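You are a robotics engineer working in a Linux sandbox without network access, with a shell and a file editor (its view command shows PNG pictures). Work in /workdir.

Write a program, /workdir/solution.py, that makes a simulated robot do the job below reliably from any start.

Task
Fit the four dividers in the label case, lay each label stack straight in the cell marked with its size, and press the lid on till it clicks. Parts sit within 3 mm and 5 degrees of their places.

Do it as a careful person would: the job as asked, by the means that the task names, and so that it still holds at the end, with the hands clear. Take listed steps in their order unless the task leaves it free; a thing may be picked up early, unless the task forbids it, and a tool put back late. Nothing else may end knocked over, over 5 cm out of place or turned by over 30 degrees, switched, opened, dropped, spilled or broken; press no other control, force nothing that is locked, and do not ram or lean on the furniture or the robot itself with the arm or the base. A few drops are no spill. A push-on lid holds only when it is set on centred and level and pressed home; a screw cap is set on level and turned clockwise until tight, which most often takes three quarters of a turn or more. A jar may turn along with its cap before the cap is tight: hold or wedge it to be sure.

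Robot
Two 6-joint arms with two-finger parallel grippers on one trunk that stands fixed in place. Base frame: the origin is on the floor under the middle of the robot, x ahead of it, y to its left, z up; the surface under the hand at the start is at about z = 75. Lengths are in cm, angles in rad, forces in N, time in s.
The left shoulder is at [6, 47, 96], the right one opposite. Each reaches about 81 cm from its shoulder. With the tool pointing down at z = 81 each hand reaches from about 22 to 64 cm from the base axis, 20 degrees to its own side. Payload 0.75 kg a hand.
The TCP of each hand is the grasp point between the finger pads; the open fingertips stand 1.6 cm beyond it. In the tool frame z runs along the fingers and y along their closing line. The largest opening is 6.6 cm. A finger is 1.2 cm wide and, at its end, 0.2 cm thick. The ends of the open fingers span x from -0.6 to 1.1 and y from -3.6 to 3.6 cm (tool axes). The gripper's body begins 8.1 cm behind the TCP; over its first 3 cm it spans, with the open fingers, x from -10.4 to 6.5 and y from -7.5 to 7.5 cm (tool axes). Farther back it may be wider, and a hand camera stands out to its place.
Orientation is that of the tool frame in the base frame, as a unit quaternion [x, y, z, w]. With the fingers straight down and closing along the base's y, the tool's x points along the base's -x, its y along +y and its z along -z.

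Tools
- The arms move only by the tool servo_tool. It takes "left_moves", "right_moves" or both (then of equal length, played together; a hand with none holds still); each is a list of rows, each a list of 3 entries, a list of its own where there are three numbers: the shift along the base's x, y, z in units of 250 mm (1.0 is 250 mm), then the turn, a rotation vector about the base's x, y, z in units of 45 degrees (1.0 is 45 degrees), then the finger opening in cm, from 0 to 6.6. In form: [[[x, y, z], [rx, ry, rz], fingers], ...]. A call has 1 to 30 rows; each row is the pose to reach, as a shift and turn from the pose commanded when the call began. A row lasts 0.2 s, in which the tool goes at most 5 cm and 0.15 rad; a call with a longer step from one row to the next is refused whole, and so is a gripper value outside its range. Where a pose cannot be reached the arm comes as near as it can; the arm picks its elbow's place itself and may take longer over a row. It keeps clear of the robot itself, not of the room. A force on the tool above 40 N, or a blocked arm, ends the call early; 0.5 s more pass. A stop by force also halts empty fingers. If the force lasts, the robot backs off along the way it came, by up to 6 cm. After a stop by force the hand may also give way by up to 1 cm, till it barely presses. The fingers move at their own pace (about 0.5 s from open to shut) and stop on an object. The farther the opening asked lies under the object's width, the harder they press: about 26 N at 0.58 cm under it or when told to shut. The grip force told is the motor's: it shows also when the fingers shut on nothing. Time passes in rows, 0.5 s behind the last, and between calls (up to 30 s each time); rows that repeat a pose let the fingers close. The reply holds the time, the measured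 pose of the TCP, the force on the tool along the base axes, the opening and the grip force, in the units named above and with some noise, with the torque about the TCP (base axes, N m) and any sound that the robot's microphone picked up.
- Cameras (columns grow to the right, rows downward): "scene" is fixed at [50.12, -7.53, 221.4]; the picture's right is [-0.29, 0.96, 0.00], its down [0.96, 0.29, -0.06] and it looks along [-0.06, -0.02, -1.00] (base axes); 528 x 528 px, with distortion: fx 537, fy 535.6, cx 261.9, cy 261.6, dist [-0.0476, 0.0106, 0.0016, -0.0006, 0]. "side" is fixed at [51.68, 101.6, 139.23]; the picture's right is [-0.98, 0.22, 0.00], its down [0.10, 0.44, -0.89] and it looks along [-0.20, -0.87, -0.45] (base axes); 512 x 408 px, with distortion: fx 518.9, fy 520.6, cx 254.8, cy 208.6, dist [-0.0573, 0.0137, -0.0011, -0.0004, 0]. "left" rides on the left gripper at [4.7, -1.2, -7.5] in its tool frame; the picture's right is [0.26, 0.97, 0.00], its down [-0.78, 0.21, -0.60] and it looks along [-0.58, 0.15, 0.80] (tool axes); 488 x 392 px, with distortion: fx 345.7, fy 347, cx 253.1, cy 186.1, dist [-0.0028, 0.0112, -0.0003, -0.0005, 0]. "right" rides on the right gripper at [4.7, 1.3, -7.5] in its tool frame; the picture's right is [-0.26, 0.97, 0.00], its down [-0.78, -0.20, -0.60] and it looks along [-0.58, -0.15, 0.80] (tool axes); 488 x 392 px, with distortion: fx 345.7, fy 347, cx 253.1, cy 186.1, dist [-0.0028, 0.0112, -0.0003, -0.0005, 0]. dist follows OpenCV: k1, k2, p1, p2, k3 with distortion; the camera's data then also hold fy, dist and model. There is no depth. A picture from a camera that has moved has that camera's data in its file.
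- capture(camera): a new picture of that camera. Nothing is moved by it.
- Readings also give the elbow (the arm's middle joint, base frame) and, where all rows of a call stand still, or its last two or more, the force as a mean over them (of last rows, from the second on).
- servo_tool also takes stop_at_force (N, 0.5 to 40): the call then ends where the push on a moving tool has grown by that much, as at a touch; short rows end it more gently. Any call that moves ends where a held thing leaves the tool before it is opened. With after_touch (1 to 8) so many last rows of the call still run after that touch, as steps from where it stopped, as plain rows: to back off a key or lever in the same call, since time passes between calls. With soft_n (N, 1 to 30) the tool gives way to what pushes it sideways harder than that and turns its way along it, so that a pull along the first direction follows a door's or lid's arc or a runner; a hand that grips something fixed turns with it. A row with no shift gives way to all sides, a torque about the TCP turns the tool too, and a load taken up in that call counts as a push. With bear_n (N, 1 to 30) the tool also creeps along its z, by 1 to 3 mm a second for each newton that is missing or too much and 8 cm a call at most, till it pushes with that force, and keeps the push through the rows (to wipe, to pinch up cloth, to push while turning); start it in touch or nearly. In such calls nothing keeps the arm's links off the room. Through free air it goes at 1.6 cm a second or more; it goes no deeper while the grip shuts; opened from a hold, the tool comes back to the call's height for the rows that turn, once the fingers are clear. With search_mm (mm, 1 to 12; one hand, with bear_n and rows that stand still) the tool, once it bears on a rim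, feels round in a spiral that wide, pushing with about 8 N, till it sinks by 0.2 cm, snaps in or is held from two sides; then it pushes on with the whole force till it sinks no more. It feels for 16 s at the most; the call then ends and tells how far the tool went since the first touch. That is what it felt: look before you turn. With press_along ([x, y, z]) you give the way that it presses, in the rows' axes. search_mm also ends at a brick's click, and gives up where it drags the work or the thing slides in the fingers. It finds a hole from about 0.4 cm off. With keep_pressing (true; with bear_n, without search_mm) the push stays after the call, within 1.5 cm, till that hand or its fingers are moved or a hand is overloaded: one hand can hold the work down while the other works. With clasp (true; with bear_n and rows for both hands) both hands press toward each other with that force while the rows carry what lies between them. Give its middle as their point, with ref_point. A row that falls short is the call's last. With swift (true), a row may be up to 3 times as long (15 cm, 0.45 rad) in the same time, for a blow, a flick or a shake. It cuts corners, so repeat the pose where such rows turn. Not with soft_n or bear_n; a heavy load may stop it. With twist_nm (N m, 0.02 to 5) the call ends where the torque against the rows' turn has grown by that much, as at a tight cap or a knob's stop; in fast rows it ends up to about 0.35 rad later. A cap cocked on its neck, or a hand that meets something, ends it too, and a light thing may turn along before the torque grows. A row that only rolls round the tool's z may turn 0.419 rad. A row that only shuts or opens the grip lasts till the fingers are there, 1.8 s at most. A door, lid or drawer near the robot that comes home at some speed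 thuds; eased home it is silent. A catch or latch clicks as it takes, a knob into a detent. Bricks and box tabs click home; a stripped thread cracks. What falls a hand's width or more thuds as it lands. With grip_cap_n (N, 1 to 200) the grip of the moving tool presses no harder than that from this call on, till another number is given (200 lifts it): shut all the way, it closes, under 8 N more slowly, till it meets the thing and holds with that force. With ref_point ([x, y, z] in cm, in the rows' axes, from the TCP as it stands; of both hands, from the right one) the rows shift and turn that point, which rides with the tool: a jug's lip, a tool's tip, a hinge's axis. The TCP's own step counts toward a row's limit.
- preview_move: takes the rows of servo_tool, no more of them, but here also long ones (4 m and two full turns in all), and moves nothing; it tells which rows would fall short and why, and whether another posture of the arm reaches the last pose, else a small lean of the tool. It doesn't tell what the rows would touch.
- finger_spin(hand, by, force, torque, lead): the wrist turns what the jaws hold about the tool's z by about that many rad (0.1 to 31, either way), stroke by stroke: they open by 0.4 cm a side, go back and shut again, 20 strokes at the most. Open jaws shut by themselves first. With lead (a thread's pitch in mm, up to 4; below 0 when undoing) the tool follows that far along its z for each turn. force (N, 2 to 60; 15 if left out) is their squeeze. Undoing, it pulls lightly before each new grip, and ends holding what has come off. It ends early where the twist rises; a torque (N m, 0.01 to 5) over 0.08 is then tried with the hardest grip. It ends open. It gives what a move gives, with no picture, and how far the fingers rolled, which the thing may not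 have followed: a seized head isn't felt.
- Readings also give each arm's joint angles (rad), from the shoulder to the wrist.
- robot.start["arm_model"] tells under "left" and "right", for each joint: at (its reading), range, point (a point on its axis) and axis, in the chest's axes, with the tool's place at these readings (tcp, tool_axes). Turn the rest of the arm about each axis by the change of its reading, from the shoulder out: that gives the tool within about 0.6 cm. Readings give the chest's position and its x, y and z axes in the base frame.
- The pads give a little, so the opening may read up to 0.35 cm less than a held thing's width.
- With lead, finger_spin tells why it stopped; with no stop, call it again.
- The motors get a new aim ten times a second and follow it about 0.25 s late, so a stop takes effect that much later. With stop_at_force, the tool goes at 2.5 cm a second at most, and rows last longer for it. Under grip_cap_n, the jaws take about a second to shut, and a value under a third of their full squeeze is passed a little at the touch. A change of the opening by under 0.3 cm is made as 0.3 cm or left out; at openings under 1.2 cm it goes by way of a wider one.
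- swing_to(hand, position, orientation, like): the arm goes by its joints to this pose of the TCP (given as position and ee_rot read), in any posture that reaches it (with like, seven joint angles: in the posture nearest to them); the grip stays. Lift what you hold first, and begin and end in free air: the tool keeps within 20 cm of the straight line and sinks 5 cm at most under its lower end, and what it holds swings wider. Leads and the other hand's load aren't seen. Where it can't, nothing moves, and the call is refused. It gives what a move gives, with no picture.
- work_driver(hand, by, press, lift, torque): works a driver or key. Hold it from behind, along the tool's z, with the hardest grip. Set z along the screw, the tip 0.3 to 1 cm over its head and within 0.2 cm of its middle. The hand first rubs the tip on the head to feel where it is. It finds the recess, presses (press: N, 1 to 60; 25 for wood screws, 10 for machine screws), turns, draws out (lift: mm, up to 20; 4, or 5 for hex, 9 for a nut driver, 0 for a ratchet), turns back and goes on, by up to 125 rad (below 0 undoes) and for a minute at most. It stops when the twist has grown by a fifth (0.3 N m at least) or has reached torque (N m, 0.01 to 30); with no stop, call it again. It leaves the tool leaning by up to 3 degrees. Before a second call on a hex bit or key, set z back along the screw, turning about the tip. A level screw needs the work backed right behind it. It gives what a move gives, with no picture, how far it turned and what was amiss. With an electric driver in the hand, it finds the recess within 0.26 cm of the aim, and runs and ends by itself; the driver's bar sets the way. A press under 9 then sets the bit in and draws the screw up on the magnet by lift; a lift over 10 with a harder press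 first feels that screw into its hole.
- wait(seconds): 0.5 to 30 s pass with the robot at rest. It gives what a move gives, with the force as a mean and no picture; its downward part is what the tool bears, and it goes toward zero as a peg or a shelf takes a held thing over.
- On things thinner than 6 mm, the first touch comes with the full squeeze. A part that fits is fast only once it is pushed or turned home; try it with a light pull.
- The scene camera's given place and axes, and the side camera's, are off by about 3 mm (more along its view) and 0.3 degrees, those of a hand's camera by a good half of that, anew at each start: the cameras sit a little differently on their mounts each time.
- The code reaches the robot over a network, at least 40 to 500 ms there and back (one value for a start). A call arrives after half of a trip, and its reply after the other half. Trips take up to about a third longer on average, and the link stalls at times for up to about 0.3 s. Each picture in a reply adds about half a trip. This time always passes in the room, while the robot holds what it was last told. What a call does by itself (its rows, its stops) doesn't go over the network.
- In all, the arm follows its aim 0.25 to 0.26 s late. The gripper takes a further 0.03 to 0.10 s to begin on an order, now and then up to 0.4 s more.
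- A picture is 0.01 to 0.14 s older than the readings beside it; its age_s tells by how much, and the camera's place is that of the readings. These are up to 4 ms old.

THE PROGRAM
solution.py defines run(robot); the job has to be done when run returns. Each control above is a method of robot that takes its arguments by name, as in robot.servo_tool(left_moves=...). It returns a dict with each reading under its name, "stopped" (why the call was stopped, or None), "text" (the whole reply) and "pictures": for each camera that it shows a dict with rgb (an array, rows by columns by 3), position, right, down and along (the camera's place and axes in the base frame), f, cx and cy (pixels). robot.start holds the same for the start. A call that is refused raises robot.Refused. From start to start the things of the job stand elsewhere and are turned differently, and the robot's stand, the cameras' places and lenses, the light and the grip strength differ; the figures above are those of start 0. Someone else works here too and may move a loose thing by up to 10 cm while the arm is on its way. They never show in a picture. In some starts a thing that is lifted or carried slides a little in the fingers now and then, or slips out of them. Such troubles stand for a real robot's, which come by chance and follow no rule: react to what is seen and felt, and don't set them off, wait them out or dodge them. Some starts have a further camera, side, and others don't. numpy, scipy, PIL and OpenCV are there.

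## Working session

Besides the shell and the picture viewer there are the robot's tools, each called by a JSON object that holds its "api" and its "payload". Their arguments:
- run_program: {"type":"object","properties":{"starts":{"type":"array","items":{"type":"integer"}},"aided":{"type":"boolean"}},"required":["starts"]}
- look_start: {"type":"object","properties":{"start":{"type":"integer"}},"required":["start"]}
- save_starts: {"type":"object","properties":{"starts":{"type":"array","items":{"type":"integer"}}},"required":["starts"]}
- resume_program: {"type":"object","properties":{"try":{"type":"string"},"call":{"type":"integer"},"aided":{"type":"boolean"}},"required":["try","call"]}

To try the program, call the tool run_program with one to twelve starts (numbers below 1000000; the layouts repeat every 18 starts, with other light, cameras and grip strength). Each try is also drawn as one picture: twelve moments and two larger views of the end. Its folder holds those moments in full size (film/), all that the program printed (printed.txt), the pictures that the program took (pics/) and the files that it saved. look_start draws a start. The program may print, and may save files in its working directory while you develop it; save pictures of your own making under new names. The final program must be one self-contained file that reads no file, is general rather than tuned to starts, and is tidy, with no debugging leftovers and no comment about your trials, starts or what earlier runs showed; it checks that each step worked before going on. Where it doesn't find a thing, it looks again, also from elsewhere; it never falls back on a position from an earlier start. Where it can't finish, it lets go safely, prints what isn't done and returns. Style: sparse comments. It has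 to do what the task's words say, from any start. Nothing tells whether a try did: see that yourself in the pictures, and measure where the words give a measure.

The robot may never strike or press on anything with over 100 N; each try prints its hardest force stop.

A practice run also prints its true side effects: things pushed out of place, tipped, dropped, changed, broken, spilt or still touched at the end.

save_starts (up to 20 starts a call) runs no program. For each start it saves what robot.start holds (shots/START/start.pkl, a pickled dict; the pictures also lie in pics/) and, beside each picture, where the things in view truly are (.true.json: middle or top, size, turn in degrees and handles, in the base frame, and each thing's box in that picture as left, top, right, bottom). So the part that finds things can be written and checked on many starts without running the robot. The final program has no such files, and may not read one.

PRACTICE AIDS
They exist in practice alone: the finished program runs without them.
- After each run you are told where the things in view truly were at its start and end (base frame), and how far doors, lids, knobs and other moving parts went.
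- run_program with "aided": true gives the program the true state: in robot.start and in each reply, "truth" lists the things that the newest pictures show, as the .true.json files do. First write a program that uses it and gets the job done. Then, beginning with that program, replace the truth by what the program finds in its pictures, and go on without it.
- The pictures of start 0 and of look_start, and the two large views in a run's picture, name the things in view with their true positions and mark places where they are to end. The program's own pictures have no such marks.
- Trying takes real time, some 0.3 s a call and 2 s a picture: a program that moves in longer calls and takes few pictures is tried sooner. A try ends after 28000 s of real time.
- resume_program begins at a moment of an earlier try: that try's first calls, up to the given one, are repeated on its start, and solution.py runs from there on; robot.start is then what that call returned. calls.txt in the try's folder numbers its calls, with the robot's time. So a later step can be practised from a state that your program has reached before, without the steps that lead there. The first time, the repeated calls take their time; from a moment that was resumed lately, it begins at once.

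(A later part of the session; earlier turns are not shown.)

```bash
cd /workdir && cat src/d_job.py src/e_steps.py
```

```text
# ---------------------------------------------------------------- the job

class Job:
    def __init__(self, robot):
        self.robot, self.world = robot, World()
        self.left, self.right = self.arms = [Arm(robot, self.world, name) for name in ('left', 'right')]
        scene = robot.start['pictures']['scene']
        mount = pose(scene['position'], np.c_[scene['right'], scene['down'], scene['along']])
        self.scene = Camera(self.world, self.world.table, mount)
        self.scene.balance(scene)
        self.case = Body(self.world, 'case', [case_shape()], (WALL, CASE[1]))
        self.lid = Body(self.world, 'lid', [lid_shape(BEIGE), lid_shape(DARK)], HANDLE)
        self.stacks = [Body(self.world, size, [stack_shape(colour), band_shape(colour)], STACK)
                       for size, (colour, _) in SIZES.items()]
        self.dividers = [Body(self.world, name, [divider_shape(length)], (length, THICK))
                         for name, length in (('long divider', LONG), ('short divider', SHORT)) * 2]
        self.todo = self.dividers[::2] + self.dividers[1::2] + self.stacks + [self.lid]
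        self.rack = self.tray = self.relay = self.doubted = None
        self.snapped = self.cramped = False

    # ---- moving

    def play(self, aims, pause=0, **options):
        """Commands each arm's list of poses; tells why it stopped early, if it did."""
        count = max(map(len, aims.values())) + pause
        aims = {arm: rows + rows[-1:] * (count - len(rows)) for arm, rows in aims.items()}
        for first in range(0, count, 30):
            moves = {arm.name + '_moves': [arm.row(aim) for aim in rows[first:first + 30]] for arm, rows in aims.items()}
            reply = self.robot.servo_tool(**moves, **options)
            self.snapped |= 'snap' in reply['text'] or 'click' in reply['text']
            DEV.reply = reply  #DEV
            for arm in self.arms:
                arm.read(reply)
            for arm, rows in aims.items():
                arm.aim = rows[first:first + 30][-1]
            if reply['stopped']:
                for arm in aims:
                    arm.anchor(1.0)
                return reply['stopped']

    def move(self, ways, pace=4.2, touching=False, **options):
        """Takes each arm through its list of tool poses."""
        aims = {arm: arm.plan(targets, pace) if targets else [arm.aim] for arm, targets in ways.items()}
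        stopped = self.play(aims, **options)
        DEV.move(locals())  #DEV
        for arm in self.arms:
            if arm.load and arm.gap < 0.4 * arm.load.width:
                thing, arm.load = arm.load, None
                thing.put(thing.pose, thing.play)
                thing.play = on_table(0.7, 3)
                raise Trouble('it left the fingers')
        if stopped:
            raise Trouble(stopped)
        if not touching:
            for arm in ways:
                arm.anchor(1.0 if len(aims[arm]) > 3 else 0.6)

    def go(self, arm, *targets, **options):
        self.move({arm: targets}, **options)

    def press(self, arm, force):
        """Bears down in steps till the arm feels this force or something snaps home."""
        for _ in range(4 + int(force / 3)):
            lack = force - np.linalg.norm(arm.force)
            if lack < 1.5 or self.snapped or self.play({arm: [arm.harder(min(0.8 * lack, 4))]}, pause=1):
                break
            DEV.say('  press', arm.force, arm.pose[:3, 3], self.snapped)  #DEV

    def bear(self, arm, force):
        self.play({arm: [arm.harder(share * force) for share in (0.4, 0.7, 1)]}, pause=1)

    def ease(self, arm):
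        """Takes a push off slowly."""
        way = diff(arm.plan([raised(arm.pose, 0.1)], 1.0)[-1], arm.aim)
        self.play({arm: [shifted(arm.aim, way * share) for share in (0.2, 0.4, 0.55, 0.7, 0.8, 0.9, 0.95, 1)]}, pause=1)

    def settle(self, arm, target, shift, angle, tries=3):
        """Corrects the tool's pose till it lies within these limits, given along and across the fingers and in height."""
        level = turn(Z * yaw_of(target))
        for _ in range(tries):
            miss = diff(target, arm.pose)
            if (abs(miss[:3] @ level) < shift).all() and np.linalg.norm(miss[3:]) < angle * DEG:
                break
            self.go(arm, target, pace=2.0)

    def trim(self, arm, target, axes=(X, Y), tries=6):
        """Lines the tool up along these of its axes and in yaw with the wrist, whose joints have the least play."""
        level = np.array(axes) @ turn(Z * yaw_of(target)).T
        for _ in range(tries):
            miss = diff(target, arm.pose)
            miss[:3] = np.clip(level @ miss[:3], -0.4, 0.4) @ level
            if np.linalg.norm(miss[:3]) + 8 * abs(miss[5]) < 0.09:
                break
            self.play({arm: [arm.swivel(0.85 * miss)]}, pause=1)
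        DEV.say('    trim', _, level @ diff(target, arm.pose)[:3], diff(target, arm.pose)[5] / DEG)  #DEV

    def grip(self, arm, opening, **options):
        arm.opening = opening
        self.go(arm, touching=True, pause=1, **options)

    def lift(self, arm, height=3.0, pace=1.0):
        self.go(arm, arm.within_reach(raised(arm.pose, height)), pace=pace)

    def over(self, arm, target, height=TABLE + 11):
        """A way to the target that crosses the things at a safe height."""
        if np.linalg.norm(diff(target, arm.pose)[:2]) < 2:
            return [target]
        return [arm.within_reach(raised(T, height - T[2, 3])) for T in (arm.pose, target) if T[2, 3] < height - 0.5] + [target]

    def aside(self, arm, busy):
        """A waiting pose clear of the case and of the place where the other hand is busy."""
        y = 32 + max(arm.side * T[1, 3] for T in (self.case.pose, busy))
        return hand((34, arm.side * y, 90), 90 * arm.side, 20)

    def approach(self, arm, target):
        other = self.right if arm is self.left else self.left
        self.move({arm: self.over(arm, arm.within_reach(target)), other: self.over(other, self.aside(other, target))})

    def park(self):
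        """Takes the hands out of the scene camera's way, one after the other."""
        for arm in self.arms:
            self.go(arm, *self.over(arm, hand((3, 22 * arm.side, 98), 55 * arm.side, 0), TABLE + 18))

    # ---- looking

    def view(self, arm):
        view = View(self.robot.capture(camera=arm.name)['pictures'][arm.name], arm.camera)
        if arm.gap > 6 and arm.fingers_seen < 3:
            arm.fingers.shapes = [fingers_shape(arm.gap)]
            arm.fingers_seen += self.world.fit(view, arm.fingers)
        for other in self.arms:
            view.cover(other.pose, finger_hulls(other.gap) + (BODY_HULLS if other is not arm else []))
        return view

    def sight(self, arm, thing):
        """Measures a thing with this hand's camera; gives the view."""
        view, bodies = self.view(arm), self.kin(thing) if thing in self.dividers else [thing]
        self.doubted = None if self.world.fit(view, *bodies) else thing
        if self.doubted:
            raise Trouble(f'the {thing.name} is not where it was')
        return view

    def aim_camera(self, arm, point, bearing, elevation, distance):
        """Tool pose whose camera sees the point from that side, just ahead of the open fingers."""
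        away = turn(Z * bearing * DEG) @ turn(-Y * elevation * DEG) @ X
        right = turn(Z * bearing * DEG) @ -Y
        R = np.c_[right, np.cross(-away, right), -away] @ turn(-X * 7 * DEG)
        return arm.within_reach(pose(point + distance * away, R) @ inv(arm.camera.local))

    def watch_pose(self, bearing):
        return self.aim_camera(self.left, apply(self.case.pose, 2 * Z), bearing, 38, 31.5)

    def kin(self, thing):
        """The loose things of the same kind."""
        kind = next((group for group in (self.dividers, self.stacks) if thing in group), [thing])
        return [body for body in kind if body.loose]

    def overview(self, place=None, elevation=80):
        """A picture from above: the scene camera's, or a hand's from over a place."""
        self.park()
        if place is None:
            return View(self.robot.capture(camera='scene')['pictures']['scene'], self.scene)
        arm = self.left if place[1] > 0 else self.right
        self.go(arm, self.aim_camera(arm, place, 90 * arm.side, elevation, 38))
        return self.view(arm)

    def overviews(self, missing, closer):
        if not closer:
            yield self.overview()
        for elevation in (88, 70):
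            known = [body.pose[:3, 3] for body in self.kin(missing[0]) if body.local is not None]
            if known:
                yield self.overview(np.mean(known, 0), elevation)
        yield self.overview()
        middle = np.array([42, -10, TABLE]) if self.case.local is None else self.case.pose[:3, 3]
        for y in (-20, -38, 25, 0):
            yield self.overview(middle + y * Y)

    def survey(self, bodies, closer=False):
        """Finds things anew, looking from elsewhere for those that do not show."""
        missing = list(bodies)
        for view in self.overviews(missing, closer):
            for find in (self.find_case, self.find_dividers, self.find_lid, self.find_stacks):
                for body in find(view, missing):
                    missing.remove(body)
            if not missing:
                return
        raise Trouble('not found: ' + ', '.join(body.name for body in missing))

    def floor(self, xy):
        """Height of the ground at a place."""
        for T, size in ((self.rack, RACK), (self.tray, TRAY)):
            if T is not None and (abs((xy - T[:2, 3]) @ T[:2, :2]) < size / 2).all():
                return TRAY_FLOOR
        return TABLE

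    def find_case(self, view, wanted):
        if self.case not in wanted:
            return []
        sketch = list(self.case.shape.sketch)
        contents = [thing for thing in self.dividers + self.stacks if thing.parent is self.case]
        for thing in contents:
            sketch.append((*thing.local[:2, 3], *abs(thing.local[:2, :2]) @ thing.size[:2], DARK))
            if thing in self.stacks:
                sketch.append((*thing.local[:2, 3], STACK[0], BAND, SIZES[thing.name][0]))
        plan = Plan(view, TABLE + CASE_FLOOR + HIGH * len(contents) / 13)
        scores, turns = plan.scores(sketch, YAWS)
        if self.case.local is not None:
            scores *= np.linalg.norm(plan.xy - self.case.pose[:2, 3], axis=2) < 16
        score, xy, yaw = plan.best(scores, turns)
        DEV.say('case', score, xy, yaw / DEG)  #DEV
        if score < 0.4:
            return []
        self.case.put(flat(*xy, TABLE, yaw), on_table(0.3, 2))
        return [self.case]

    def find_lid(self, view, wanted):
        if self.lid not in wanted or self.rack is None:
            return []
        plan = Plan(view, TRAY_FLOOR + HANDLE[2] - 0.5)
        scores, turns = plan.scores(self.lid.shape.sketch, YAWS)
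        score, xy, yaw = plan.best(scores * plan.plain(10), turns)
        DEV.say('lid', score, xy, yaw / DEG)  #DEV
        if score < 0.5:
            return []
        self.lid.put(flat(*xy, self.floor(xy), yaw), on_table(0.45, 3))
        return [self.lid]

    def find_dividers(self, view, wanted):
        """The dividers stand in a row at the rack's left end."""
        slots = {divider: (1.5 - k) * RACK_PITCH for k, divider in enumerate(self.dividers) if divider in wanted}
        if not slots:
            return []
        plan, end = Plan(view, TRAY_FLOOR + 0.5 * HIGH), 2.5 * RACK_PITCH
        lines = [(0, y, divider.length, 0.4, DARK) for divider, y in slots.items()]
        rack = [(0, 0, RACK[0] + 3, 2 * end + 3, DARK), (0, -1, RACK[0], 2 * end + 2, BEIGE)]
        scores, turns = plan.scores([(0, 0, 17, 14, BEIGE)] + lines, YAWS / 2, brightness)
        scores = np.sqrt(scores.clip(0) * plan.scores(rack + lines, YAWS / 2)[0].clip(0))
        score, xy, yaw = plan.best(scores, turns)
        DEV.say('rack', score, xy, yaw / DEG)  #DEV
        if score < 0.55:
            return []
        row = flat(*xy, TRAY_FLOOR, yaw)
        self.rack = row @ pose((end - RACK[1] / 2) * Y)
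        for divider, y in slots.items():
            divider.put(row @ pose(y * Y), on_table(0.4, 2.5))
        return list(slots)

    def find_stacks(self, view, wanted):
        stacks = [stack for stack in self.stacks if stack in wanted]
        if not stacks:
            return []
        plan = Plan(view, TRAY_FLOOR + STACK[2] - 0.2)
        scores, turns = plan.scores(stacks[0].shape.sketch, YAWS[::2], brightness)
        scores *= plan.banded() * ~plan.inside(self.case.pose, CASE)
        for stack in self.stacks:
            if stack.loose and stack not in stacks:
                scores *= ~plan.inside(stack.pose, 1.5 * STACK)
        fits, places, yaws = map(np.array, zip(*plan.peaks(scores, turns, 60, 2.6)))
        merit = fits * plan.likeness(places, [SIZES[stack.name][0] for stack in stacks])
        merit *= merit > 0.2
        if self.tray is None:
            if merit.any(1).mean() < 0.5:
                return []
            self.tray = flat(*np.median(places[merit.argmax(1)[merit.any(1)]], 0), TRAY_FLOOR)
        merit *= np.linalg.norm(places - self.tray[:2, 3], axis=1) < 24
        for row, stack in zip(merit, stacks):
            if stack.local is not None:
                row[np.linalg.norm(places - stack.pose[:2, 3], axis=1) < 2] *= 0.4 if stack is self.doubted else 2.5
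        found = {stacks[k]: n for k, n in zip(*linear_sum_assignment(merit, maximize=True)) if merit[k, n]}
        if len(found) < len(stacks):  # a missing band may be one that glare has made look pale
            found = {stack: n for stack, n in found.items() if min(SIZES[stack.name][0]) < 150}
        for stack, n in found.items():
            stack.put(flat(*places[n], self.floor(places[n]), yaws[n]), on_table(0.4, 5))
            DEV.say(stack.name, merit[stacks.index(stack), n], places[n], yaws[n] / DEG)  #DEV
        return list(found)

    def calibrate(self, case):
        """Learns the arms' errors from the case, seen from two sides."""
        seen = []
        for near, heading, tilt, bearing in (((0, -1, 12), -90, 33, 125), ((-6, -2, 8), -35, 10, 90)):
            self.go(self.right, self.right.within_reach(hand(case.pose[:3, 3] + near, heading, tilt)))
            self.go(self.left, self.watch_pose(bearing))
            seen.append([self.world.fit(self.view(arm), case) for arm in (self.right, self.left)])
        if not np.any(seen, 0).all():
            raise Trouble('it is not in sight')

    # ---- taking and letting go

    def clasp(self, arm, thing, grasp, opening, squeeze=200):
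        """Grips the thing with the tool at `grasp` in its frame."""
        def above(height):
            return arm.within_reach(raised(thing.pose @ grasp, height))

        arm.opening = 6.6
        thin = thing in self.dividers  # these show only from beside
        self.approach(arm, above(6) @ pose(4 * thin * Y))
        self.sight(arm, thing)
< truncated lines 301-420 >
...(-20, 31, 5)):
            grasp = hand(0.5 * Z - np.cos(heading * DEG) * tilt / 30 * X, heading, tilt)
            pick = divider.pose @ flat(0, 0, 0, flip) @ grasp
            put, rest = (self.case.pose @ place @ grasp for place in (self.seat(divider), self.slanted(divider, *self.rest(divider))))
            if put[1, 0] > -0.5 and all(arm.reaches(raised(T, h), 1) for T in (pick, put, rest) for h in (0, 4)):
                options.append((abs(tilt - 15) + 4 * abs(arm.joints(pick) - arm.joints(put))[5], grasp, flip))
        if not options:
            raise Trouble('it or its place is out of reach')
        _, grasp, flip = min(options, key=lambda option: option[0])
        divider.local = divider.local @ flat(0, 0, 0, flip)
        self.take(arm, divider, grasp, 2.0)

    def gauge(self, divider):
        """Presses the held divider down at its rest, which sets its slope and height in the fingers."""
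        arm, rest = self.right, self.slanted(divider, *self.rest(divider))
        self.bring(divider, rest, (6.5 - rest[2, 3]) * Z)
        self.sight(arm, self.case)
        DEV.true(self, divider, 'held', self.seat(divider))  #DEV
        self.go(arm, self.carry_to(divider, raised(rest, 1)), pace=1.0)
        self.go(arm, self.carry_to(divider, rest), pace=0.6, touching=True)
        self.bear(arm, 10)
        self.go(arm, arm.pose, touching=True)
        self.sight(arm, self.case)
        off = self.misfit(divider, rest)
        DEV.say('  rest', off / spread(1, 1))  #DEV
        divider.put(self.case.pose @ rest @ twist(off * (1, 1, 0, 1, 0, 1)), spread(0.03, 0.2), arm)
        DEV.true(self, divider, 'gauged', self.seat(divider))  #DEV

    def touch_wall(self, divider, height, slope, across, leeway, reach):
        """Slides the leading end along till it pushes the case, which tells where that end is; gives the correction."""
        arm, seat, held = self.right, self.seat(divider), divider.local
        lead = min(HIGH, DEPTH - height) * np.sin(slope)
        near, goal, beyond = (self.slanted(divider, lead + gap, height, slope, across) for gap in (0.7, 0, -0.5))

        def back_off(way):
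            self.go(arm, way, self.carry_to(divider, near), pace=0.6)
            self.settle(arm, self.carry_to(divider, near), (0.3, 0.15, leeway / 2), 0.7)

        back_off(raised(arm.pose, 0.4))
        for _ in range(8):
            before = self.case.pose @ seat
            self.go(arm, self.carry_to(divider, beyond), pace=0.4, touching=True)
            high = self.misfit(divider, goal)[2]
            if abs(high) > leeway:
                DEV.true(self, divider, 'missed', seat)  #DEV
                back_off(raised(self.carry_to(divider, near), max(0, high)))
                self.sight(arm, self.case)
                beyond = raised(beyond, -np.clip(0.6 * high, -0.2, 0.2))
                continue
            self.case.loosen(np.r_[0.3 * abs(seat[:3, 0]), 0.5 * DEG * Z])
            self.sight(arm, self.case)
            DEV.true(self, divider, 'pushed', seat)  #DEV
            divider.local = divider.local @ pose(-self.misfit(divider, goal)[0] * X)
            correction, pushed = (inv(held) @ divider.local)[0, 3], (inv(self.case.pose @ seat) @ before)[0, 3]
            DEV.say('  case went', -pushed, correction)  #DEV
            if pushed > 0.11:
                return correction
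            if correction > reach:
                break
        divider.local = held
        raise Trouble('it does not meet the wall')

    def push_home(self, divider):
        """Levels the divider between the rim and the ribs, lines it up, rocks it into its slots and lowers it."""
        arm, seat = self.right, self.seat(divider)

        def at(gap, height, slope=0.0, across=0.0):
            return self.carry_to(divider, self.slanted(divider, gap, height, slope, across))

        self.trim(arm, at(0, 2.2), [Y], 2)
        self.go(arm, at(-0.2, 2.05, 0.6 / divider.length), at(-0.25, 2.15), pace=0.25, touching=True)
        self.case.loosen(np.r_[0.15 * abs(seat[:3, 0]), 0.3 * DEG * Z])
        self.sight(arm, self.case)
        DEV.true(self, divider, 'level', seat)  #DEV
        self.trim(arm, at(0, 2.15), [Y])
        DEV.peek(self, divider, 'entry', seat)  #DEV
        self.go(arm, at(0, 1.7), pace=0.25, touching=True)
        DEV.peek(self, divider, 'in', seat)  #DEV
        for across in (0.2, -0.2, 0):
            self.trim(arm, at(0, 1.7, across=across), [Y], 2)
            DEV.peek(self, divider, 'rocked', seat)  #DEV
        for height in (1.3, 0.9, 0.5, -0.1):
            self.go(arm, at(0.05, height), pace=0.4, touching=True)
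            DEV.peek(self, divider, 'lower', seat)  #DEV
            if self.misfit(divider, seat)[2] > min(height + 0.9, 1.75):
                break
        else:
            self.bear(arm, 4)
        DEV.say('  down', self.misfit(divider, seat) / spread(1, 1), arm.force)  #DEV
        if self.misfit(divider, seat)[2] > 0.3:
            raise Trouble('it sticks above its place')
        self.go(arm, arm.pose, touching=True)
        self.release(arm, 1.3, self.case)
        divider.put(self.case.pose @ seat, spread(0.03, 0.2), self.case)
        DEV.peek(self, divider, 'placed', seat)  #DEV

    def fit_divider(self, divider):
        if not self.right.load:
            self.draw_case()
            self.take_divider(divider)
        _, height, slope, across = self.rest(divider)
        for _ in range(2):
            self.gauge(divider)
            if abs(self.touch_wall(divider, height + 0.35, slope, across, leeway=0.4, reach=2.0)) < 0.45:
                break
        self.touch_wall(divider, 2.34, 0.7 / divider.length, 0, leeway=0.22, reach=0.6)
        self.push_home(divider)

    # ---- stacks

    def cell(self, stack):
        return flat(*PITCH * SIZES[stack.name][1], CASE_FLOOR)

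    def plan_stack(self, arm, source, goal, rough=False):
        """Cost and grasp for moving a stack; a rough grasp may be a little askew, or take the stack by its ends."""
        options, tilts = [(np.inf, None)], range(10, 36, 5)
        ways = itertools.product(tilts, [0], [90], [0])
        if rough:
            ways = [*itertools.product(tilts, range(-15, 16, 5), [90], (0, 5, 10, 15)),
                    *itertools.product([*tilts, 40], (-5, 0), [180], (0, -5, -10))]
        for tilt, lean, heading, skew in ways:
            tip = (STACK[2] - 0.75 + 0.49 * np.sin(tilt * DEG)) * Z
            grasp = hand(tip, (heading + skew) * arm.side, tilt, lean * arm.side)
            room = REACH - max(arm.stretch(raised(T @ grasp, h)) for T in (source, goal) for h in (0, 3))
            if room > 0.3 and all(arm.reaches(T @ grasp) for T in (source, goal)):
                options.append((tilt + 3 * abs(lean) + 4 * abs(skew) + 30 * (heading > 90) + 15 * max(0, 2 - room), grasp))
        return min(options, key=lambda option: option[0])

    def pass_on(self, stack):
        """One hand sets the stack down where the right one gets a straight hold of it."""
        options = []
        for arm, yaw in itertools.product(self.arms, range(0, -36, -5)):
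            goal = flat(*self.relay, TRAY_FLOOR, yaw * DEG)
            onward = self.plan_stack(self.right, goal, self.case.pose @ self.cell(stack))[0]
            if onward < np.inf:
                cost, grasp = self.plan_stack(arm, stack.pose, goal, rough=True)
                options.append((cost + onward - 0.3 * yaw, arm, goal, grasp))
        cost, arm, goal, grasp = min(options, key=lambda option: option[0], default=[np.inf] * 4)
        if cost == np.inf:
            raise Trouble('it is out of reach')
        DEV.say('pass', arm.name, cost, Rotation.from_matrix(grasp[:3, :3] @ DOWN).as_euler('ZXY') / DEG, yaw_of(goal) / DEG)  #DEV
        self.take(arm, stack, grasp, stack.across(grasp) + 1.1, squeeze=14)
        self.set_down(arm, goal)

    def fetch_stack(self, stack):
        self.draw_case()
        goal = self.case.pose @ self.cell(stack)
        if all(self.plan_stack(arm, stack.pose, goal)[1] is None for arm in self.arms):
            self.pass_on(stack)
        arm = min(self.arms, key=lambda arm: self.plan_stack(arm, stack.pose, goal)[0])
        grasp = self.plan_stack(arm, stack.pose, goal)[1]
        if grasp is None:
            raise Trouble('it is out of reach')
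        if stack.parent is self.case:
            self.take(arm, stack, raised(grasp, min(self.clearance(stack, grasp), 0.25)), 3.3, squeeze=14)
        else:
            self.take(arm, stack, grasp, 3.8, squeeze=14)

    def clearance(self, stack, tool):
        """How much higher tilted fingers must stay in a cell beside a wall."""
        return 0.016 * max(0, np.arccos(-tool[2, 2]) / DEG - 15) * abs(SIZES[stack.name][1][0])

    def lower(self, stack, height):
        arm, target = stack.parent, self.carry_to(stack, raised(self.cell(stack), height))
        self.go(arm, target, pace=1.0)
        self.settle(arm, target, (0.2, 0.2, 0.3), 1.5)

    def lay_stack(self, stack):
        if stack.parent not in self.arms:
            self.fetch_stack(stack)
        arm, cell = stack.parent, self.cell(stack)
        inward = -Y * cell[1, 3] * (cell[1, 3] * arm.side > 0)  # over its own row, an arm sees little of the case
        self.bring(stack, cell, inward + 5.5 * Z)
        self.world.fit(self.sight(arm, self.case), stack)
        DEV.true(self, stack, 'rel', cell)  #DEV
        if inward.any():
            self.bring(stack, cell, 5.5 * Z)
        self.lower(stack, 3.0)
        view = self.view(arm)
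        self.world.fit(view, self.case)
        self.world.fit(view, stack)
        DEV.true(self, stack, 'rel', cell)  #DEV
        self.lower(stack, 1.1)
        height = 0.12 + self.clearance(stack, arm.pose)
        low = self.carry_to(stack, raised(cell, height))
        self.go(arm, raised(low, 0.08), pace=0.6)
        self.settle(arm, low, (0.3, 0.3, 0.14), 1.5, 2)
        self.trim(arm, low, tries=4)
        off = self.misfit(stack, cell)
        DEV.say('  down', off / spread(1, 1), height)  #DEV
        if off[2] > height + 0.6:
            raise Trouble('something is in its way')
        self.release(arm, arm.gap + (0.4 if cell[0, 3] else 0.8), self.case)
        stack.put(self.case.pose @ cell @ flat(*off[:2], 0, off[5]), on_table(0.15, 2), self.case)
        arm.opening = 6.6
        self.go(arm, arm.within_reach(pose(0.7 * inward + 3 * Z) @ arm.pose), pace=3)
        if not self.world.fit(self.sight(arm, self.case), stack):
            raise Trouble('it does not show in its cell')
        DEV.true(self, stack, 'placed', cell)  #DEV
        off = self.misfit(stack, cell)
        if np.hypot(*off[:2]) > 0.18 or abs(off[5]) > 3.5 * DEG:
            raise Trouble('it lies askew')

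    # ---- lid

    def close_lid(self, lid):
        arm, seat = self.right, flat(0, 0, LID_SEAT)

        def above(height):
            return self.carry_to(lid, raised(seat, height))

        if not arm.load:
            grasps = [hand((LID[2] + 0.35) * Z, -90, tilt) for tilt in range(0, 31, 5)]
            grasps = [g for g in grasps if all(arm.reaches(raised(T @ g, 4), 1) for T in (lid.pose, self.case.pose @ seat))]
            if not grasps:
                raise Trouble('it is out of reach')
            self.take(arm, lid, grasps[0], 3.5)
        self.snapped = False
        self.bring(lid, seat, 4.5 * Z, 125)
        shows = self.watch(lid)
        self.move({arm: [above(2.5)], self.left: [self.watch_pose(90)]})
        if not (self.watch(lid) and shows):
            raise Trouble('the case is not where it was')
        for _ in range(3):
            self.go(arm, above(1.3), pace=1.0)
            self.settle(arm, above(1.3), (0.15, 0.15, 0.25), 0.6)
            self.world.fit(self.view(self.left), lid)
            DEV.true(self, lid, 'rel', seat)  #DEV
            self.go(arm, above(0.8), pace=0.4, touching=True)
            self.trim(arm, above(0.8))
            DEV.peek(self, lid, 'entry', seat)  #DEV
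            self.go(arm, above(0.1), pace=0.25, touching=True)
            self.press(arm, 36)
            if not self.snapped:
                self.play({arm: [arm.harder(12)]}, pause=2)
            DEV.say('snapped', self.snapped, arm.force, self.misfit(lid, seat) / spread(1, 1))  #DEV
            if self.snapped:
                break
            self.lift(arm, 2.5)
            self.watch(lid)
        else:
            raise Trouble('it does not click')
        self.ease(arm)  # fingers that open under load would jolt the case
        self.release(arm, 3.0, self.case)
        DEV.true(self, lid, 'placed', seat)  #DEV

    # ---- the whole job

    def regroup(self, thing, closer):
        """Backs off and finds the case and what is loose anew."""
        for arm in self.arms:
            if arm.pose[2, 3] < TABLE + 7:
                if not arm.load:
                    self.grip(arm, min(arm.gap + 0.4, 6.6))
                self.lift(arm, 4)
        self.survey(dict.fromkeys(self.kin(thing) + [self.case]), closer)

    def attempt(self, step, thing):
        for count in range(6):
            DEV.say('==', thing.name, count); DEV.save(self)  #DEV
            try:
                if count:
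                    self.regroup(thing, closer=count % 3 == 0)
                return step(thing)
            except (Trouble, self.robot.Refused) as trouble:
                print(f'{thing.name}: {trouble}')
                DEV.trouble(self, thing)  #DEV
        raise Trouble(f'gave up on the {thing.name}')

    def prepare(self):
        self.survey([self.case])
        self.attempt(self.calibrate, self.case)
        self.cramped = self.case.pose[0, 3] < NEAR  # then the short dividers push the case away from the trunk
        self.survey(self.todo)
        self.relay = min((stack.pose[:2, 3] for stack in self.stacks), key=sum) - 0.5

    def work(self):
        while self.todo:
            thing, step = self.todo[0], self.close_lid
            if thing in self.dividers:
                step = self.fit_divider
            elif thing in self.stacks:
                step = self.lay_stack
                thing = min(self.todo[:-1], key=lambda stack: np.linalg.norm(stack.pose[:2, 3] - self.relay))
            self.attempt(step, thing)
            self.todo.remove(thing)

    def leave(self):
        """Puts back what is still held and takes the hands away."""
        for arm in self.arms:
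            with contextlib.suppress(Trouble, self.robot.Refused):
                if arm.load:
                    self.put_back(arm)
            with contextlib.suppress(Trouble, self.robot.Refused):
                if arm.load:
                    self.release(arm, arm.gap + 1)
        with contextlib.suppress(Trouble, self.robot.Refused):
            self.park()


def run(robot):
    job = Job(robot)
    try:
        job.prepare()
        job.work()
    except (Trouble, robot.Refused) as trouble:
        print(f'{trouble}; not done: ' + ', '.join(thing.name for thing in job.todo))
    finally:
        job.leave()
```

```bash
cd /workdir && sed -n 278,288p src/d_job.py; sed -n 1,140p src/e_steps.py
```

```text
        return list(found)

    def calibrate(self, case):
        """Learns the arms' errors from the case, seen from two sides."""
        seen = []
        for near, heading, tilt, bearing in (((0, -1, 12), -90, 33, 125), ((-6, -2, 8), -35, 10, 90)):
            self.go(self.right, self.right.within_reach(hand(case.pose[:3, 3] + near, heading, tilt)))
            self.go(self.left, self.watch_pose(bearing))
            seen.append([self.world.fit(self.view(arm), case) for arm in (self.right, self.left)])
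        if not np.any(seen, 0).all():
            raise Trouble('it is not in sight')

    # ---- taking and letting go

    def clasp(self, arm, thing, grasp, opening, squeeze=200):
        """Grips the thing with the tool at `grasp` in its frame."""
        def above(height):
            return arm.within_reach(raised(thing.pose @ grasp, height))

        arm.opening = 6.6
        thin = thing in self.dividers  # these show only from beside
        self.approach(arm, above(6) @ pose(4 * thin * Y))
        self.sight(arm, thing)
        self.go(arm, above(2.5), pace=1.5)
        if not thin:
            self.sight(arm, thing)
        DEV.true(self, thing, 'pick')  #DEV
        arm.opening = opening
        self.go(arm, above(1.6), pace=1.5, pause=1)
        self.settle(arm, above(1.6), (0.3, 0.2, 0.3), 1.0)
        self.go(arm, above(0), pace=1.0)
        self.settle(arm, above(0), (0.2, 0.12, 0.15), 1.0)
        self.grip(arm, 0, grip_cap_n=squeeze)
        if not 0.4 * thing.width < arm.gap < thing.across(grasp) + 0.5:
            raise Trouble('it is not between the fingers')

    def take(self, arm, thing, grasp, opening, squeeze=200):
        self.clasp(arm, thing, grasp, opening, squeeze)
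        closing = abs(grasp[:3, 1]).round()
        slide = diff(inv(thing.pose) @ arm.pose, grasp) * np.r_[1 - closing, closing]
        arm.load, thing.play = thing, np.r_[0.6 * (1 - closing) + 0.04, (5 * closing + 0.7) * DEG]
        thing.source = thing.pose
        thing.put(arm.pose @ inv(shifted(grasp, slide)), 0.3 * thing.play + spread(0.02, 0.2), arm)
        self.lift(arm)

    def release(self, arm, opening, parent=None):
        thing, arm.load = arm.load, None
        thing.put(thing.pose, spread(0.1, 0.5), parent)
        thing.play = on_table(0.5, 3)
        self.grip(arm, opening, grip_cap_n=200)
        self.lift(arm)

    def set_down(self, arm, place):
        thing = arm.load
        self.go(arm, *self.over(arm, arm.within_reach(raised(place, 3) @ inv(thing.local)), TABLE + 8.5))
        self.world.fit(self.view(arm), thing)
        self.go(arm, raised(place, -0.1) @ inv(thing.local), pace=1.0, touching=True)
        if thing.pose[2, 3] > place[2, 3] + 0.8:
            raise Trouble('something is in its way')
        self.release(arm, arm.gap + 1.3)
        thing.put(flat(*thing.pose[:2, 3], place[2, 3], yaw_of(thing.pose)), on_table(0.3, 4))

    def put_back(self, arm):
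        self.set_down(arm, arm.load.source)

    def bring(self, thing, place, offset, bearing=None):
        """Carries the held thing over its place, with the left hand's camera watching from this side."""
        arm = thing.parent
        if not arm.reaches(self.carry_to(thing, place), -0.7):
            self.put_back(arm)
            raise Trouble('its place is out of reach')
        ways = {arm: self.over(arm, arm.within_reach(self.carry_to(thing, pose(offset) @ place)), TABLE + 9)}
        if bearing:
            self.left.opening, ways[self.left] = 6.6, [self.watch_pose(bearing)]
        self.move(ways)

    def carry_to(self, thing, place):
        """Tool pose that brings the held thing to this place in the case's frame."""
        return self.case.pose @ place @ inv(thing.local)

    def misfit(self, thing, place):
        """Shift and turn of the thing from its place in the case, in the place's axes."""
        return diff(inv(self.case.pose @ place) @ thing.pose, pose())

    def watch(self, lid):
        """Measures the case and the lid over it with the left hand's camera; tells whether the case shows."""
        view = self.view(self.left)
        shows = self.world.fit(view, self.case)
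        self.world.fit(view, lid)
        DEV.true(self, lid, 'rel', flat(0, 0, LID_SEAT))  #DEV
        return shows

    # ---- case

    def draw_case(self):
        """Draws the case nearer or farther by one of its walls where cells lie out of reach."""
        case = self.case

        def reached(shift):
            cells = (pose(shift * X) @ case.pose @ self.cell(stack) for stack in self.stacks if stack in self.todo)
            return all(self.plan_stack(self.right, cell, cell)[0] < 50 for cell in cells)

        sign = 1 if case.pose[0, 3] < NEAR else -1
        way = next((shift for shift in np.arange(0, 15, 0.5) if reached(sign * shift)), 15)
        if way:
            DEV.say('draw', sign * way)  #DEV
            arm, grasp = self.right, hand(np.array([sign * (CASE[0] - WALL) / 2, 0, CASE[2] - 0.7]), -90, 10)
            self.clasp(arm, case, grasp, 1.4, squeeze=14)
            start = arm.pose
            self.go(arm, pose(sign * (way + 0.5) * X) @ start, pace=0.5, touching=True)
            case.put(pose(diff(arm.pose, start)[:3] * (1, 1, 0)) @ case.pose, on_table(0.3, 2))
            self.grip(arm, 1.2, grip_cap_n=200)
            self.lift(arm)
            arm.opening = 6.6
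            self.lift(arm, 5, 3)
            self.sight(arm, case)

    # ---- dividers

    def seat(self, divider):
        row = 1 if self.dividers.index(divider) < 2 else -1
        if divider.length == LONG:
            return flat(row * PITCH[0] / 2, 0, CASE_FLOOR, row * np.pi / 2)
        return flat(0, row * PITCH[1] / 2, CASE_FLOOR, np.pi * self.cramped)

    def slanted(self, divider, gap, height, slope=0.0, across=0.0):
        """A place over the seat, given by the divider's leading lower corner: its gap to the wall and its height."""
        half = divider.length / 2
        return self.seat(divider) @ pose((gap - half - 0.05, across, height), turn(-Y * slope)) @ pose(half * X)

    def rest(self, divider):
        """Where the divider lies on the far rim and on the floor or a long divider, beside its slots."""
        gap, (reach, height) = 1.6, (1.6, 0) if divider.length == LONG else (4.8, HIGH)
        slope = (DEPTH - height) / (divider.length + 0.1 - reach)
        return gap, height - (reach - gap) * slope, np.arctan(slope), np.sign(inv(self.seat(divider))[1, 3])

    def take_divider(self, divider):
        arm, options = self.right, []
        arm.opening = 6.6
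        self.approach(arm, self.aim_camera(arm, divider.pose[:3, 3], -90, 55, 24))
        self.sight(arm, divider)
        DEV.true(self, divider, 'side')  #DEV
        for heading, flip, tilt in itertools.product((0, 180), (0, np.pi), range(-20, 31, 5)):
            grasp = hand(0.5 * Z - np.cos(heading * DEG) * tilt / 30 * X, heading, tilt)
            pick = divider.pose @ flat(0, 0, 0, flip) @ grasp
            put, rest = (self.case.pose @ place @ grasp for place in (self.seat(divider), self.slanted(divider, *self.rest(divider))))
            if put[1, 0] > -0.5 and all(arm.reaches(raised(T, h), 1) for T in (pick, put, rest) for h in (0, 4)):
                options.append((abs(tilt - 15) + 4 * abs(arm.joints(pick) - arm.joints(put))[5], grasp, flip))
        if not options:
            raise Trouble('it or its place is out of reach')
        _, grasp, flip = min(options, key=lambda option: option[0])
```

```bash
cd /workdir && cat chk.py summ.py build.py; ls runs | tail -20
```

```text
"""stdin: start  case x y yaw | 4 dividers x y | 9 stacks x y | lid x y z"""
import sys,numpy as np
cells=[(1,1),(1,0),(1,-1),(0,1),(0,0),(0,-1),(-1,1),(-1,0),(-1,-1)]
for l in sys.stdin:
    v=np.array(l.replace('|',' ').split(),float)
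    if not len(v): continue
    a=np.radians(v[3]+90); R=np.array([[np.cos(a),-np.sin(a)],[np.sin(a),np.cos(a)]])
    p=(v[4:-1].reshape(-1,2)-v[1:3])@R
    want=np.r_[[(2.55,0),(0,3.05),(-2.55,0),(0,-3.05)],np.multiply(cells,(5.1,6.1)),[(0,0)]]
    e=np.linalg.norm(p-want,axis=1)
    print(int(v[0]),'dividers %.2f stacks %.2f (#%d) lid %.2f z %.1f'%(e[:4].max(),e[4:13].max(),e[4:13].argmax(),e[13],v[-1]))
import sys,re,glob
for d in sorted(glob.glob(f'runs/{sys.argv[1]}_*'),key=lambda d:int(d.split('start')[1])):
    L=open(d+'/log.txt').read().splitlines()
    t=[l for l in L if l.startswith('  t') and l[3].isdigit()]
    print('##',d,t[-1].split()[:2] if t else '', 'fits',sum(l.startswith('  fit') for l in L),'FAIL',sum(l.endswith('FAIL') for l in L))
    head=''; pl=[]
    for l in L:
        if re.match(r'c\d+ ==',l): head=l
        elif l.startswith('placed'):
            m=re.search(r'true \[(.*?)\] (\S+) (\S+)',l)
            if m:
                x=[float(v) for v in m.group(1).split()]; pl.append(f"{head.split()[2][:5]}:{(x[0]**2+x[1]**2)**.5:.2f}/{m.group(2)}"+(f"/z{x[2]:.1f}t{m.group(3)}" if abs(x[2])>.11 or int(m.group(3))>1 else ''))
        elif l.startswith('  missed'): print('   ',head,'missed')
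        elif l.startswith('snapped False') or l.startswith('draw'): print('   ',head,l[:100])
        elif re.match(r'[\w ]+: |gave up|Traceback|  File|\w+Error|not found',l): print('   ',head,'|',l[:200])
    print('   ',' '.join(pl))
import devtools,sys
open(sys.argv[1],'w').write(devtools.source(dev=False))
031_start3035
031_start3038
031_start3040
031_start3058
032_start3029
032_start3041
032_start3042
032_start3043
032_start3044
032_start3045
032_start3046
032_start3047
032_start3048
032_start3058
033_start4003
033_start4005
033_start4009
033_start4010
034_start4009
034_start4010
```

```bash
cd /workdir && cat src/a_base.py
```

```text
"""Fits the dividers, the label stacks and the lid of the label case. Lengths in cm."""
import contextlib
import itertools

import cv2
import numpy as np
from scipy.optimize import linear_sum_assignment
from scipy.spatial.transform import Rotation

X, Y, Z = np.eye(3)
NONE = np.zeros(3)
DEG = np.pi / 180
SIGNS = (-1, 1)
YAWS = np.arange(-30, 31, 3) * DEG

TABLE = 75.0
TRAY_FLOOR = TABLE + 0.4
CASE = np.array([15.6, 18.6, 3.0])
WALL, CASE_FLOOR, DEPTH = 0.3, 0.4, 2.6
PITCH = np.array([5.1, 6.1])
STACK = np.array([2.7, 4.8, 2.3])
BAND = 3.2
LONG, SHORT, THICK, HIGH = 17.9, 14.9, 0.3, 2.0
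RACK_PITCH = 3.5
RACK, TRAY = np.array([20.0, 38.0]), np.array([20.0, 26.0])
LID = np.array([16.3, 19.3, 0.9])
HANDLE = np.array([1.35, 4.9, 3.2])
LID_SEAT = 2.4

# size: colour of its band and mark, and its cell
SIZES = {
    'L': ((45, 90, 185), (1, -1)), 'M': ((50, 140, 65), (1, 0)), 'S': ((235, 205, 45), (1, 1)),
    'XXXL': ((108, 65, 165), (0, -1)), 'XXL': ((230, 125, 40), (0, 0)), 'XL': ((205, 50, 48), (0, 1)),
    '6XL': ((230, 230, 230), (-1, -1)), '5XL': ((55, 160, 165), (-1, 0)), '4XL': ((235, 160, 190), (-1, 1)),
}
DARK, SLATE, GREY, PALE, WHITE = (50, 50, 52), (90, 96, 108), (130, 132, 135), (185, 190, 190), (215, 220, 222)
BEIGE, SAND, BROWN, MILKY = (175, 168, 145), (160, 141, 103), (120, 101, 73), (150, 156, 168)


class Trouble(Exception):
    """A step did not work out."""


# ---------------------------------------------------------------- geometry

def turn(vector):
    return Rotation.from_rotvec(vector).as_matrix()


def pose(position=NONE, rotation=np.eye(3)):
    T = np.eye(4)
    T[:3, :3], T[:3, 3] = rotation, position
    return T


def flat(x, y, z, yaw=0.0):
    return pose((x, y, z), turn(Z * yaw))


def yaw_of(T):
    return np.arctan2(T[1, 0], T[0, 0])


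def inv(T):
    return pose(-T[:3, :3].T @ T[:3, 3], T[:3, :3].T)


def apply(T, points):
    return np.asarray(points, float) @ T[:3, :3].T + T[:3, 3]


def twist(x):
    return pose(x[:3], turn(x[3:]))


def shifted(T, x):
    """T moved by x[:3] and turned about its own origin by x[3:], both in the outer axes."""
    return pose(T[:3, 3] + x[:3], turn(x[3:]) @ T[:3, :3])


def raised(T, height):
    return pose(Z * height) @ T


def diff(A, B):
    return np.r_[A[:3, 3] - B[:3, 3], Rotation.from_matrix(A[:3, :3] @ B[:3, :3].T).as_rotvec()]


def spread(shift, angle):
    return np.r_[np.ones(3) * shift, np.ones(3) * angle * DEG]


def on_table(shift, angle):
    return np.array([shift, shift, 0.02, 0.1 * DEG, 0.1 * DEG, angle * DEG])


# ---------------------------------------------------------------- shapes

def edge(a, b, out, inner, outer, seen=NONE, unseen=NONE):
    """Points on an edge that shows while the face `seen` looks at the eye and the face `unseen` does not."""
    a, b = np.array(a, float), np.array(b, float)
    length = np.linalg.norm(b - a)
    count = int(np.clip(length / 0.2, 2, 8 + length * 1.5))
    return [np.r_[a + (b - a) * (k + 0.5) / count, (b - a) / length, out, inner, outer, seen, unseen, count ** -0.6]
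            for k in range(count)]


def frame(centre, size, inner, outer, sign=1):
    """The four edges of a level rectangle."""
    rows = []
    for (u, v), s in itertools.product(((X, Y), (Y, X)), SIGNS):
        middle, half = centre + s * u * (u[:2] @ size[:2]) / 2, v * (v[:2] @ size[:2] / 2 - 0.15)
        rows += edge(middle - half, middle + half, s * sign * u, inner, outer)
    return rows


def outline(box, colour, ground, skip=lambda u, v: False):
    """The edges of a box that can be its silhouette."""
    centre, size = box
    rows = []
    for (i, j), s, t in itertools.product(itertools.permutations(range(3), 2), SIGNS, SIGNS):
        u, v, w = s * np.eye(3)[i], t * np.eye(3)[j], np.eye(3)[3 - i - j]
        middle, half = centre + (u + v) * size / 2, w * np.maximum(size / 2 - 0.12, size / 5)
        if not skip(u, v):
            rows += edge(middle - half, middle + half, u + v, colour, ground, u, v)
    return rows


def block(x, y, bottom, size):
    return np.array([x, y, bottom + size[2] / 2]), np.array(size, float)


class Shape:
    """Edges, the shares of them that a fit must find, boxes that hide things, and a sketch from above."""

    def __init__(self, edges, least, boxes=(), sketch=()):
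        rows = np.array(edges)
        self.point, self.along, self.out, self.inner, self.outer, self.seen, self.unseen = np.hsplit(rows[:, :21], 7)
        self.weight, self.least, self.boxes, self.sketch = rows[:, 21], least, boxes, sketch


def case_shape():
    edges = frame(Z * CASE[2], CASE, WHITE, DARK) + frame(Z * CASE[2], CASE - 2 * WALL, WHITE, GREY, -1)
    edges += outline(block(0, 0, 0, CASE), GREY, DARK, lambda u, v: u[2] + v[2] > 0)
    sketch = [(0, 0, *(CASE[:2] + 2), DARK), (0, 0, *CASE[:2], PALE)]
    for colour, cell in SIZES.values():
        x, y = PITCH * cell
        mark = np.array([x, y, CASE_FLOOR + 0.07])
        edges += frame(mark, (3.59, 4.59), GREY, PALE)
        if np.ptp(colour):
            edges += frame(mark, (3.4, 4.4), colour, [np.mean(colour)] * 3)
        sketch.append((x, y, 3.6, 4.6, colour))
    boxes = []
    for s in SIGNS:
        boxes += [block(s * (CASE[0] - WALL) / 2, 0, 0, (WALL, CASE[1], CASE[2])),
                  block(0, s * (CASE[1] - WALL) / 2, 0, (CASE[0], WALL, CASE[2]))]
        for t in SIGNS:
            boxes += [block(s * 7.3, t * PITCH[1] / 2, CASE_FLOOR, (0.4, 0.9, 1.9)),
                      block(s * PITCH[0] / 2, t * 8.8, CASE_FLOOR, (0.9, 0.4, 1.9))]
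    return Shape(edges, (0.6, 0.42), boxes, sketch)


def stack_shape(colour):
    width, length, height = STACK
    end = (length - BAND) / 2
    edges = outline(block(0, 0, 0, (width, BAND, height)), colour, GREY, lambda u, v: u[1] or v[1] or u[2] + v[2] < 1)
    for s in SIGNS:
        edges += outline(block(0, s * (length - end) / 2, 0, (width - 0.06, end, height - 0.03)), DARK, GREY,
                         lambda u, v: s * (u[1] + v[1]) < 0 or u[2] + v[2] < 0)
        y = s * BAND / 2
        edges += edge((-1.2, y, height), (1.2, y, height), s * Y, colour, DARK, Z)
        for t in SIGNS:
            edges += edge((t * width / 2, y, 0.8), (t * width / 2, y, height - 0.2), s * Y, colour, DARK, t * X)
    sketch = [(0, 0, width + 2.4, length + 2, GREY), (0, 0, width, length, DARK), (0, 0, width, BAND, PALE)]
    return Shape(edges, (0.45, 0), [block(0, 0, 0, STACK)], sketch)


def band_shape(colour):
    """A stack in a hand or a cell, where only the top of its band stands out."""
    edges = frame(Z * STACK[2], (STACK[0] + 0.05, BAND + 0.03), colour, 0.3 * np.array(colour))
    shadow = block(0, 0, 0, (4.2, 5.2, 0.3))
    return Shape(edges, (0.5, 0), [block(0, 0, 0, STACK), shadow])


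def divider_shape(length):
    box = block(0, 0, 0, (length, THICK, HIGH))
    edges = outline(box, DARK, BEIGE, lambda u, v: not (u[0] or v[0]))
    notch, half = PITCH[1] / 2 if length == LONG else PITCH[0] / 2, length / 2 - 0.15
    for (a, b), s in itertools.product(((-half, -notch - 0.5), (0.5 - notch, notch - 0.5), (notch + 0.5, half)), SIGNS):
        y = s * THICK / 2
        edges += edge((a, y, HIGH), (b, y, HIGH), s * Y + Z, SLATE, SAND, Z, s * Y)
        edges += edge((a, y, HIGH), (b, y, HIGH), s * Y - Z, SLATE, BROWN, Z, -s * Y)
        edges += edge((a, y, 0), (b, y, 0), s * Y - Z, DARK, BEIGE, s * Y, -Z)
    return Shape(edges, (0.35, 0), [box])


def lid_shape(ground):
    """A milky plate on a dark skirt; on pale ground, only the skirt shows through the plate's far edges."""
    cap, foot = block(0, 0, 0, LID - 0.3 * Z), LID[2] + 0.12
    handle = block(0, 0, foot, HANDLE - Z * foot)
    edges = outline(handle, DARK, PALE) + outline(cap, DARK, GREY, lambda u, v: v[2] >= 0)
    for u, s in itertools.product((X, Y), SIGNS):
        plate = (s * u / 2 + Z) * LID + np.outer(SIGNS, (X + Y - u) * (LID / 2 - 0.4))
        skirt = plate - 0.3 * Z
        edges += edge(*skirt, s * u - Z, GREY, DARK, s * u) + edge(*plate, s * u - Z, MILKY, GREY, Z, -s * u)
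        edges += edge(*(plate if ground == DARK else skirt), s * u + Z, MILKY, ground, Z, s * u)
    return Shape(edges, (0.45, 0), [cap, handle], [(0, 0, 11, 14, PALE), (0, 0, *HANDLE[:2], SLATE)])


def fingers_shape(gap):
    edges = []
    for s in SIGNS:
        front, back = np.array([0.79, s * gap / 2, 1.75]), np.array([-0.19, s * (gap / 2 - 0.01), 1.74])
        outer, rise, fall = front + s * 0.175 * Y, np.array([0.199, s * 0.441, -1]), np.array([-0.365, s * 0.101, -1])
        edges += edge(front + 0.15 * (back - front), front + 0.85 * (back - front), -s * Y, DARK, PALE)
        edges += edge(outer + 0.2 * rise, outer + 3 * rise, (1, s * 0.5, 0.5), DARK, PALE)
        edges += edge(back + 0.2 * fall, back + 4 * fall, -s * Y, DARK, PALE)
    return Shape(edges, (0.55, 0))


def finger_hulls(gap):
    hulls = []
    for s in SIGNS:
        hulls.append([(x + dx * d, s * (gap / 2 + y + dy * d), 1.75 - d)
                      for d in (0, 7.5) for x, dx in ((0.79, 0.2), (-0.19, -0.365)) for y, dy in ((0, 0.1), (0.18, 0.44))])
        hulls.append([(x, s * (gap / 2 + y), z)
                      for x, z in ((2.25, -3.85), (2.8, -4.4), (3.1, -6.5), (0, -6.5), (0, -4)) for y in (0.58, 3.4)])
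    return hulls


BODY_HULLS = [list(itertools.product(*ranges)) for ranges in (
    ((-3.5, 3.5), (-7.5, 7.5), (-12, -6)), ((-10.4, 6.5), (-2.8, 2.8), (-14, -7.5)), ((-4, 4), (-4, 4), (-24, -10)))]
```

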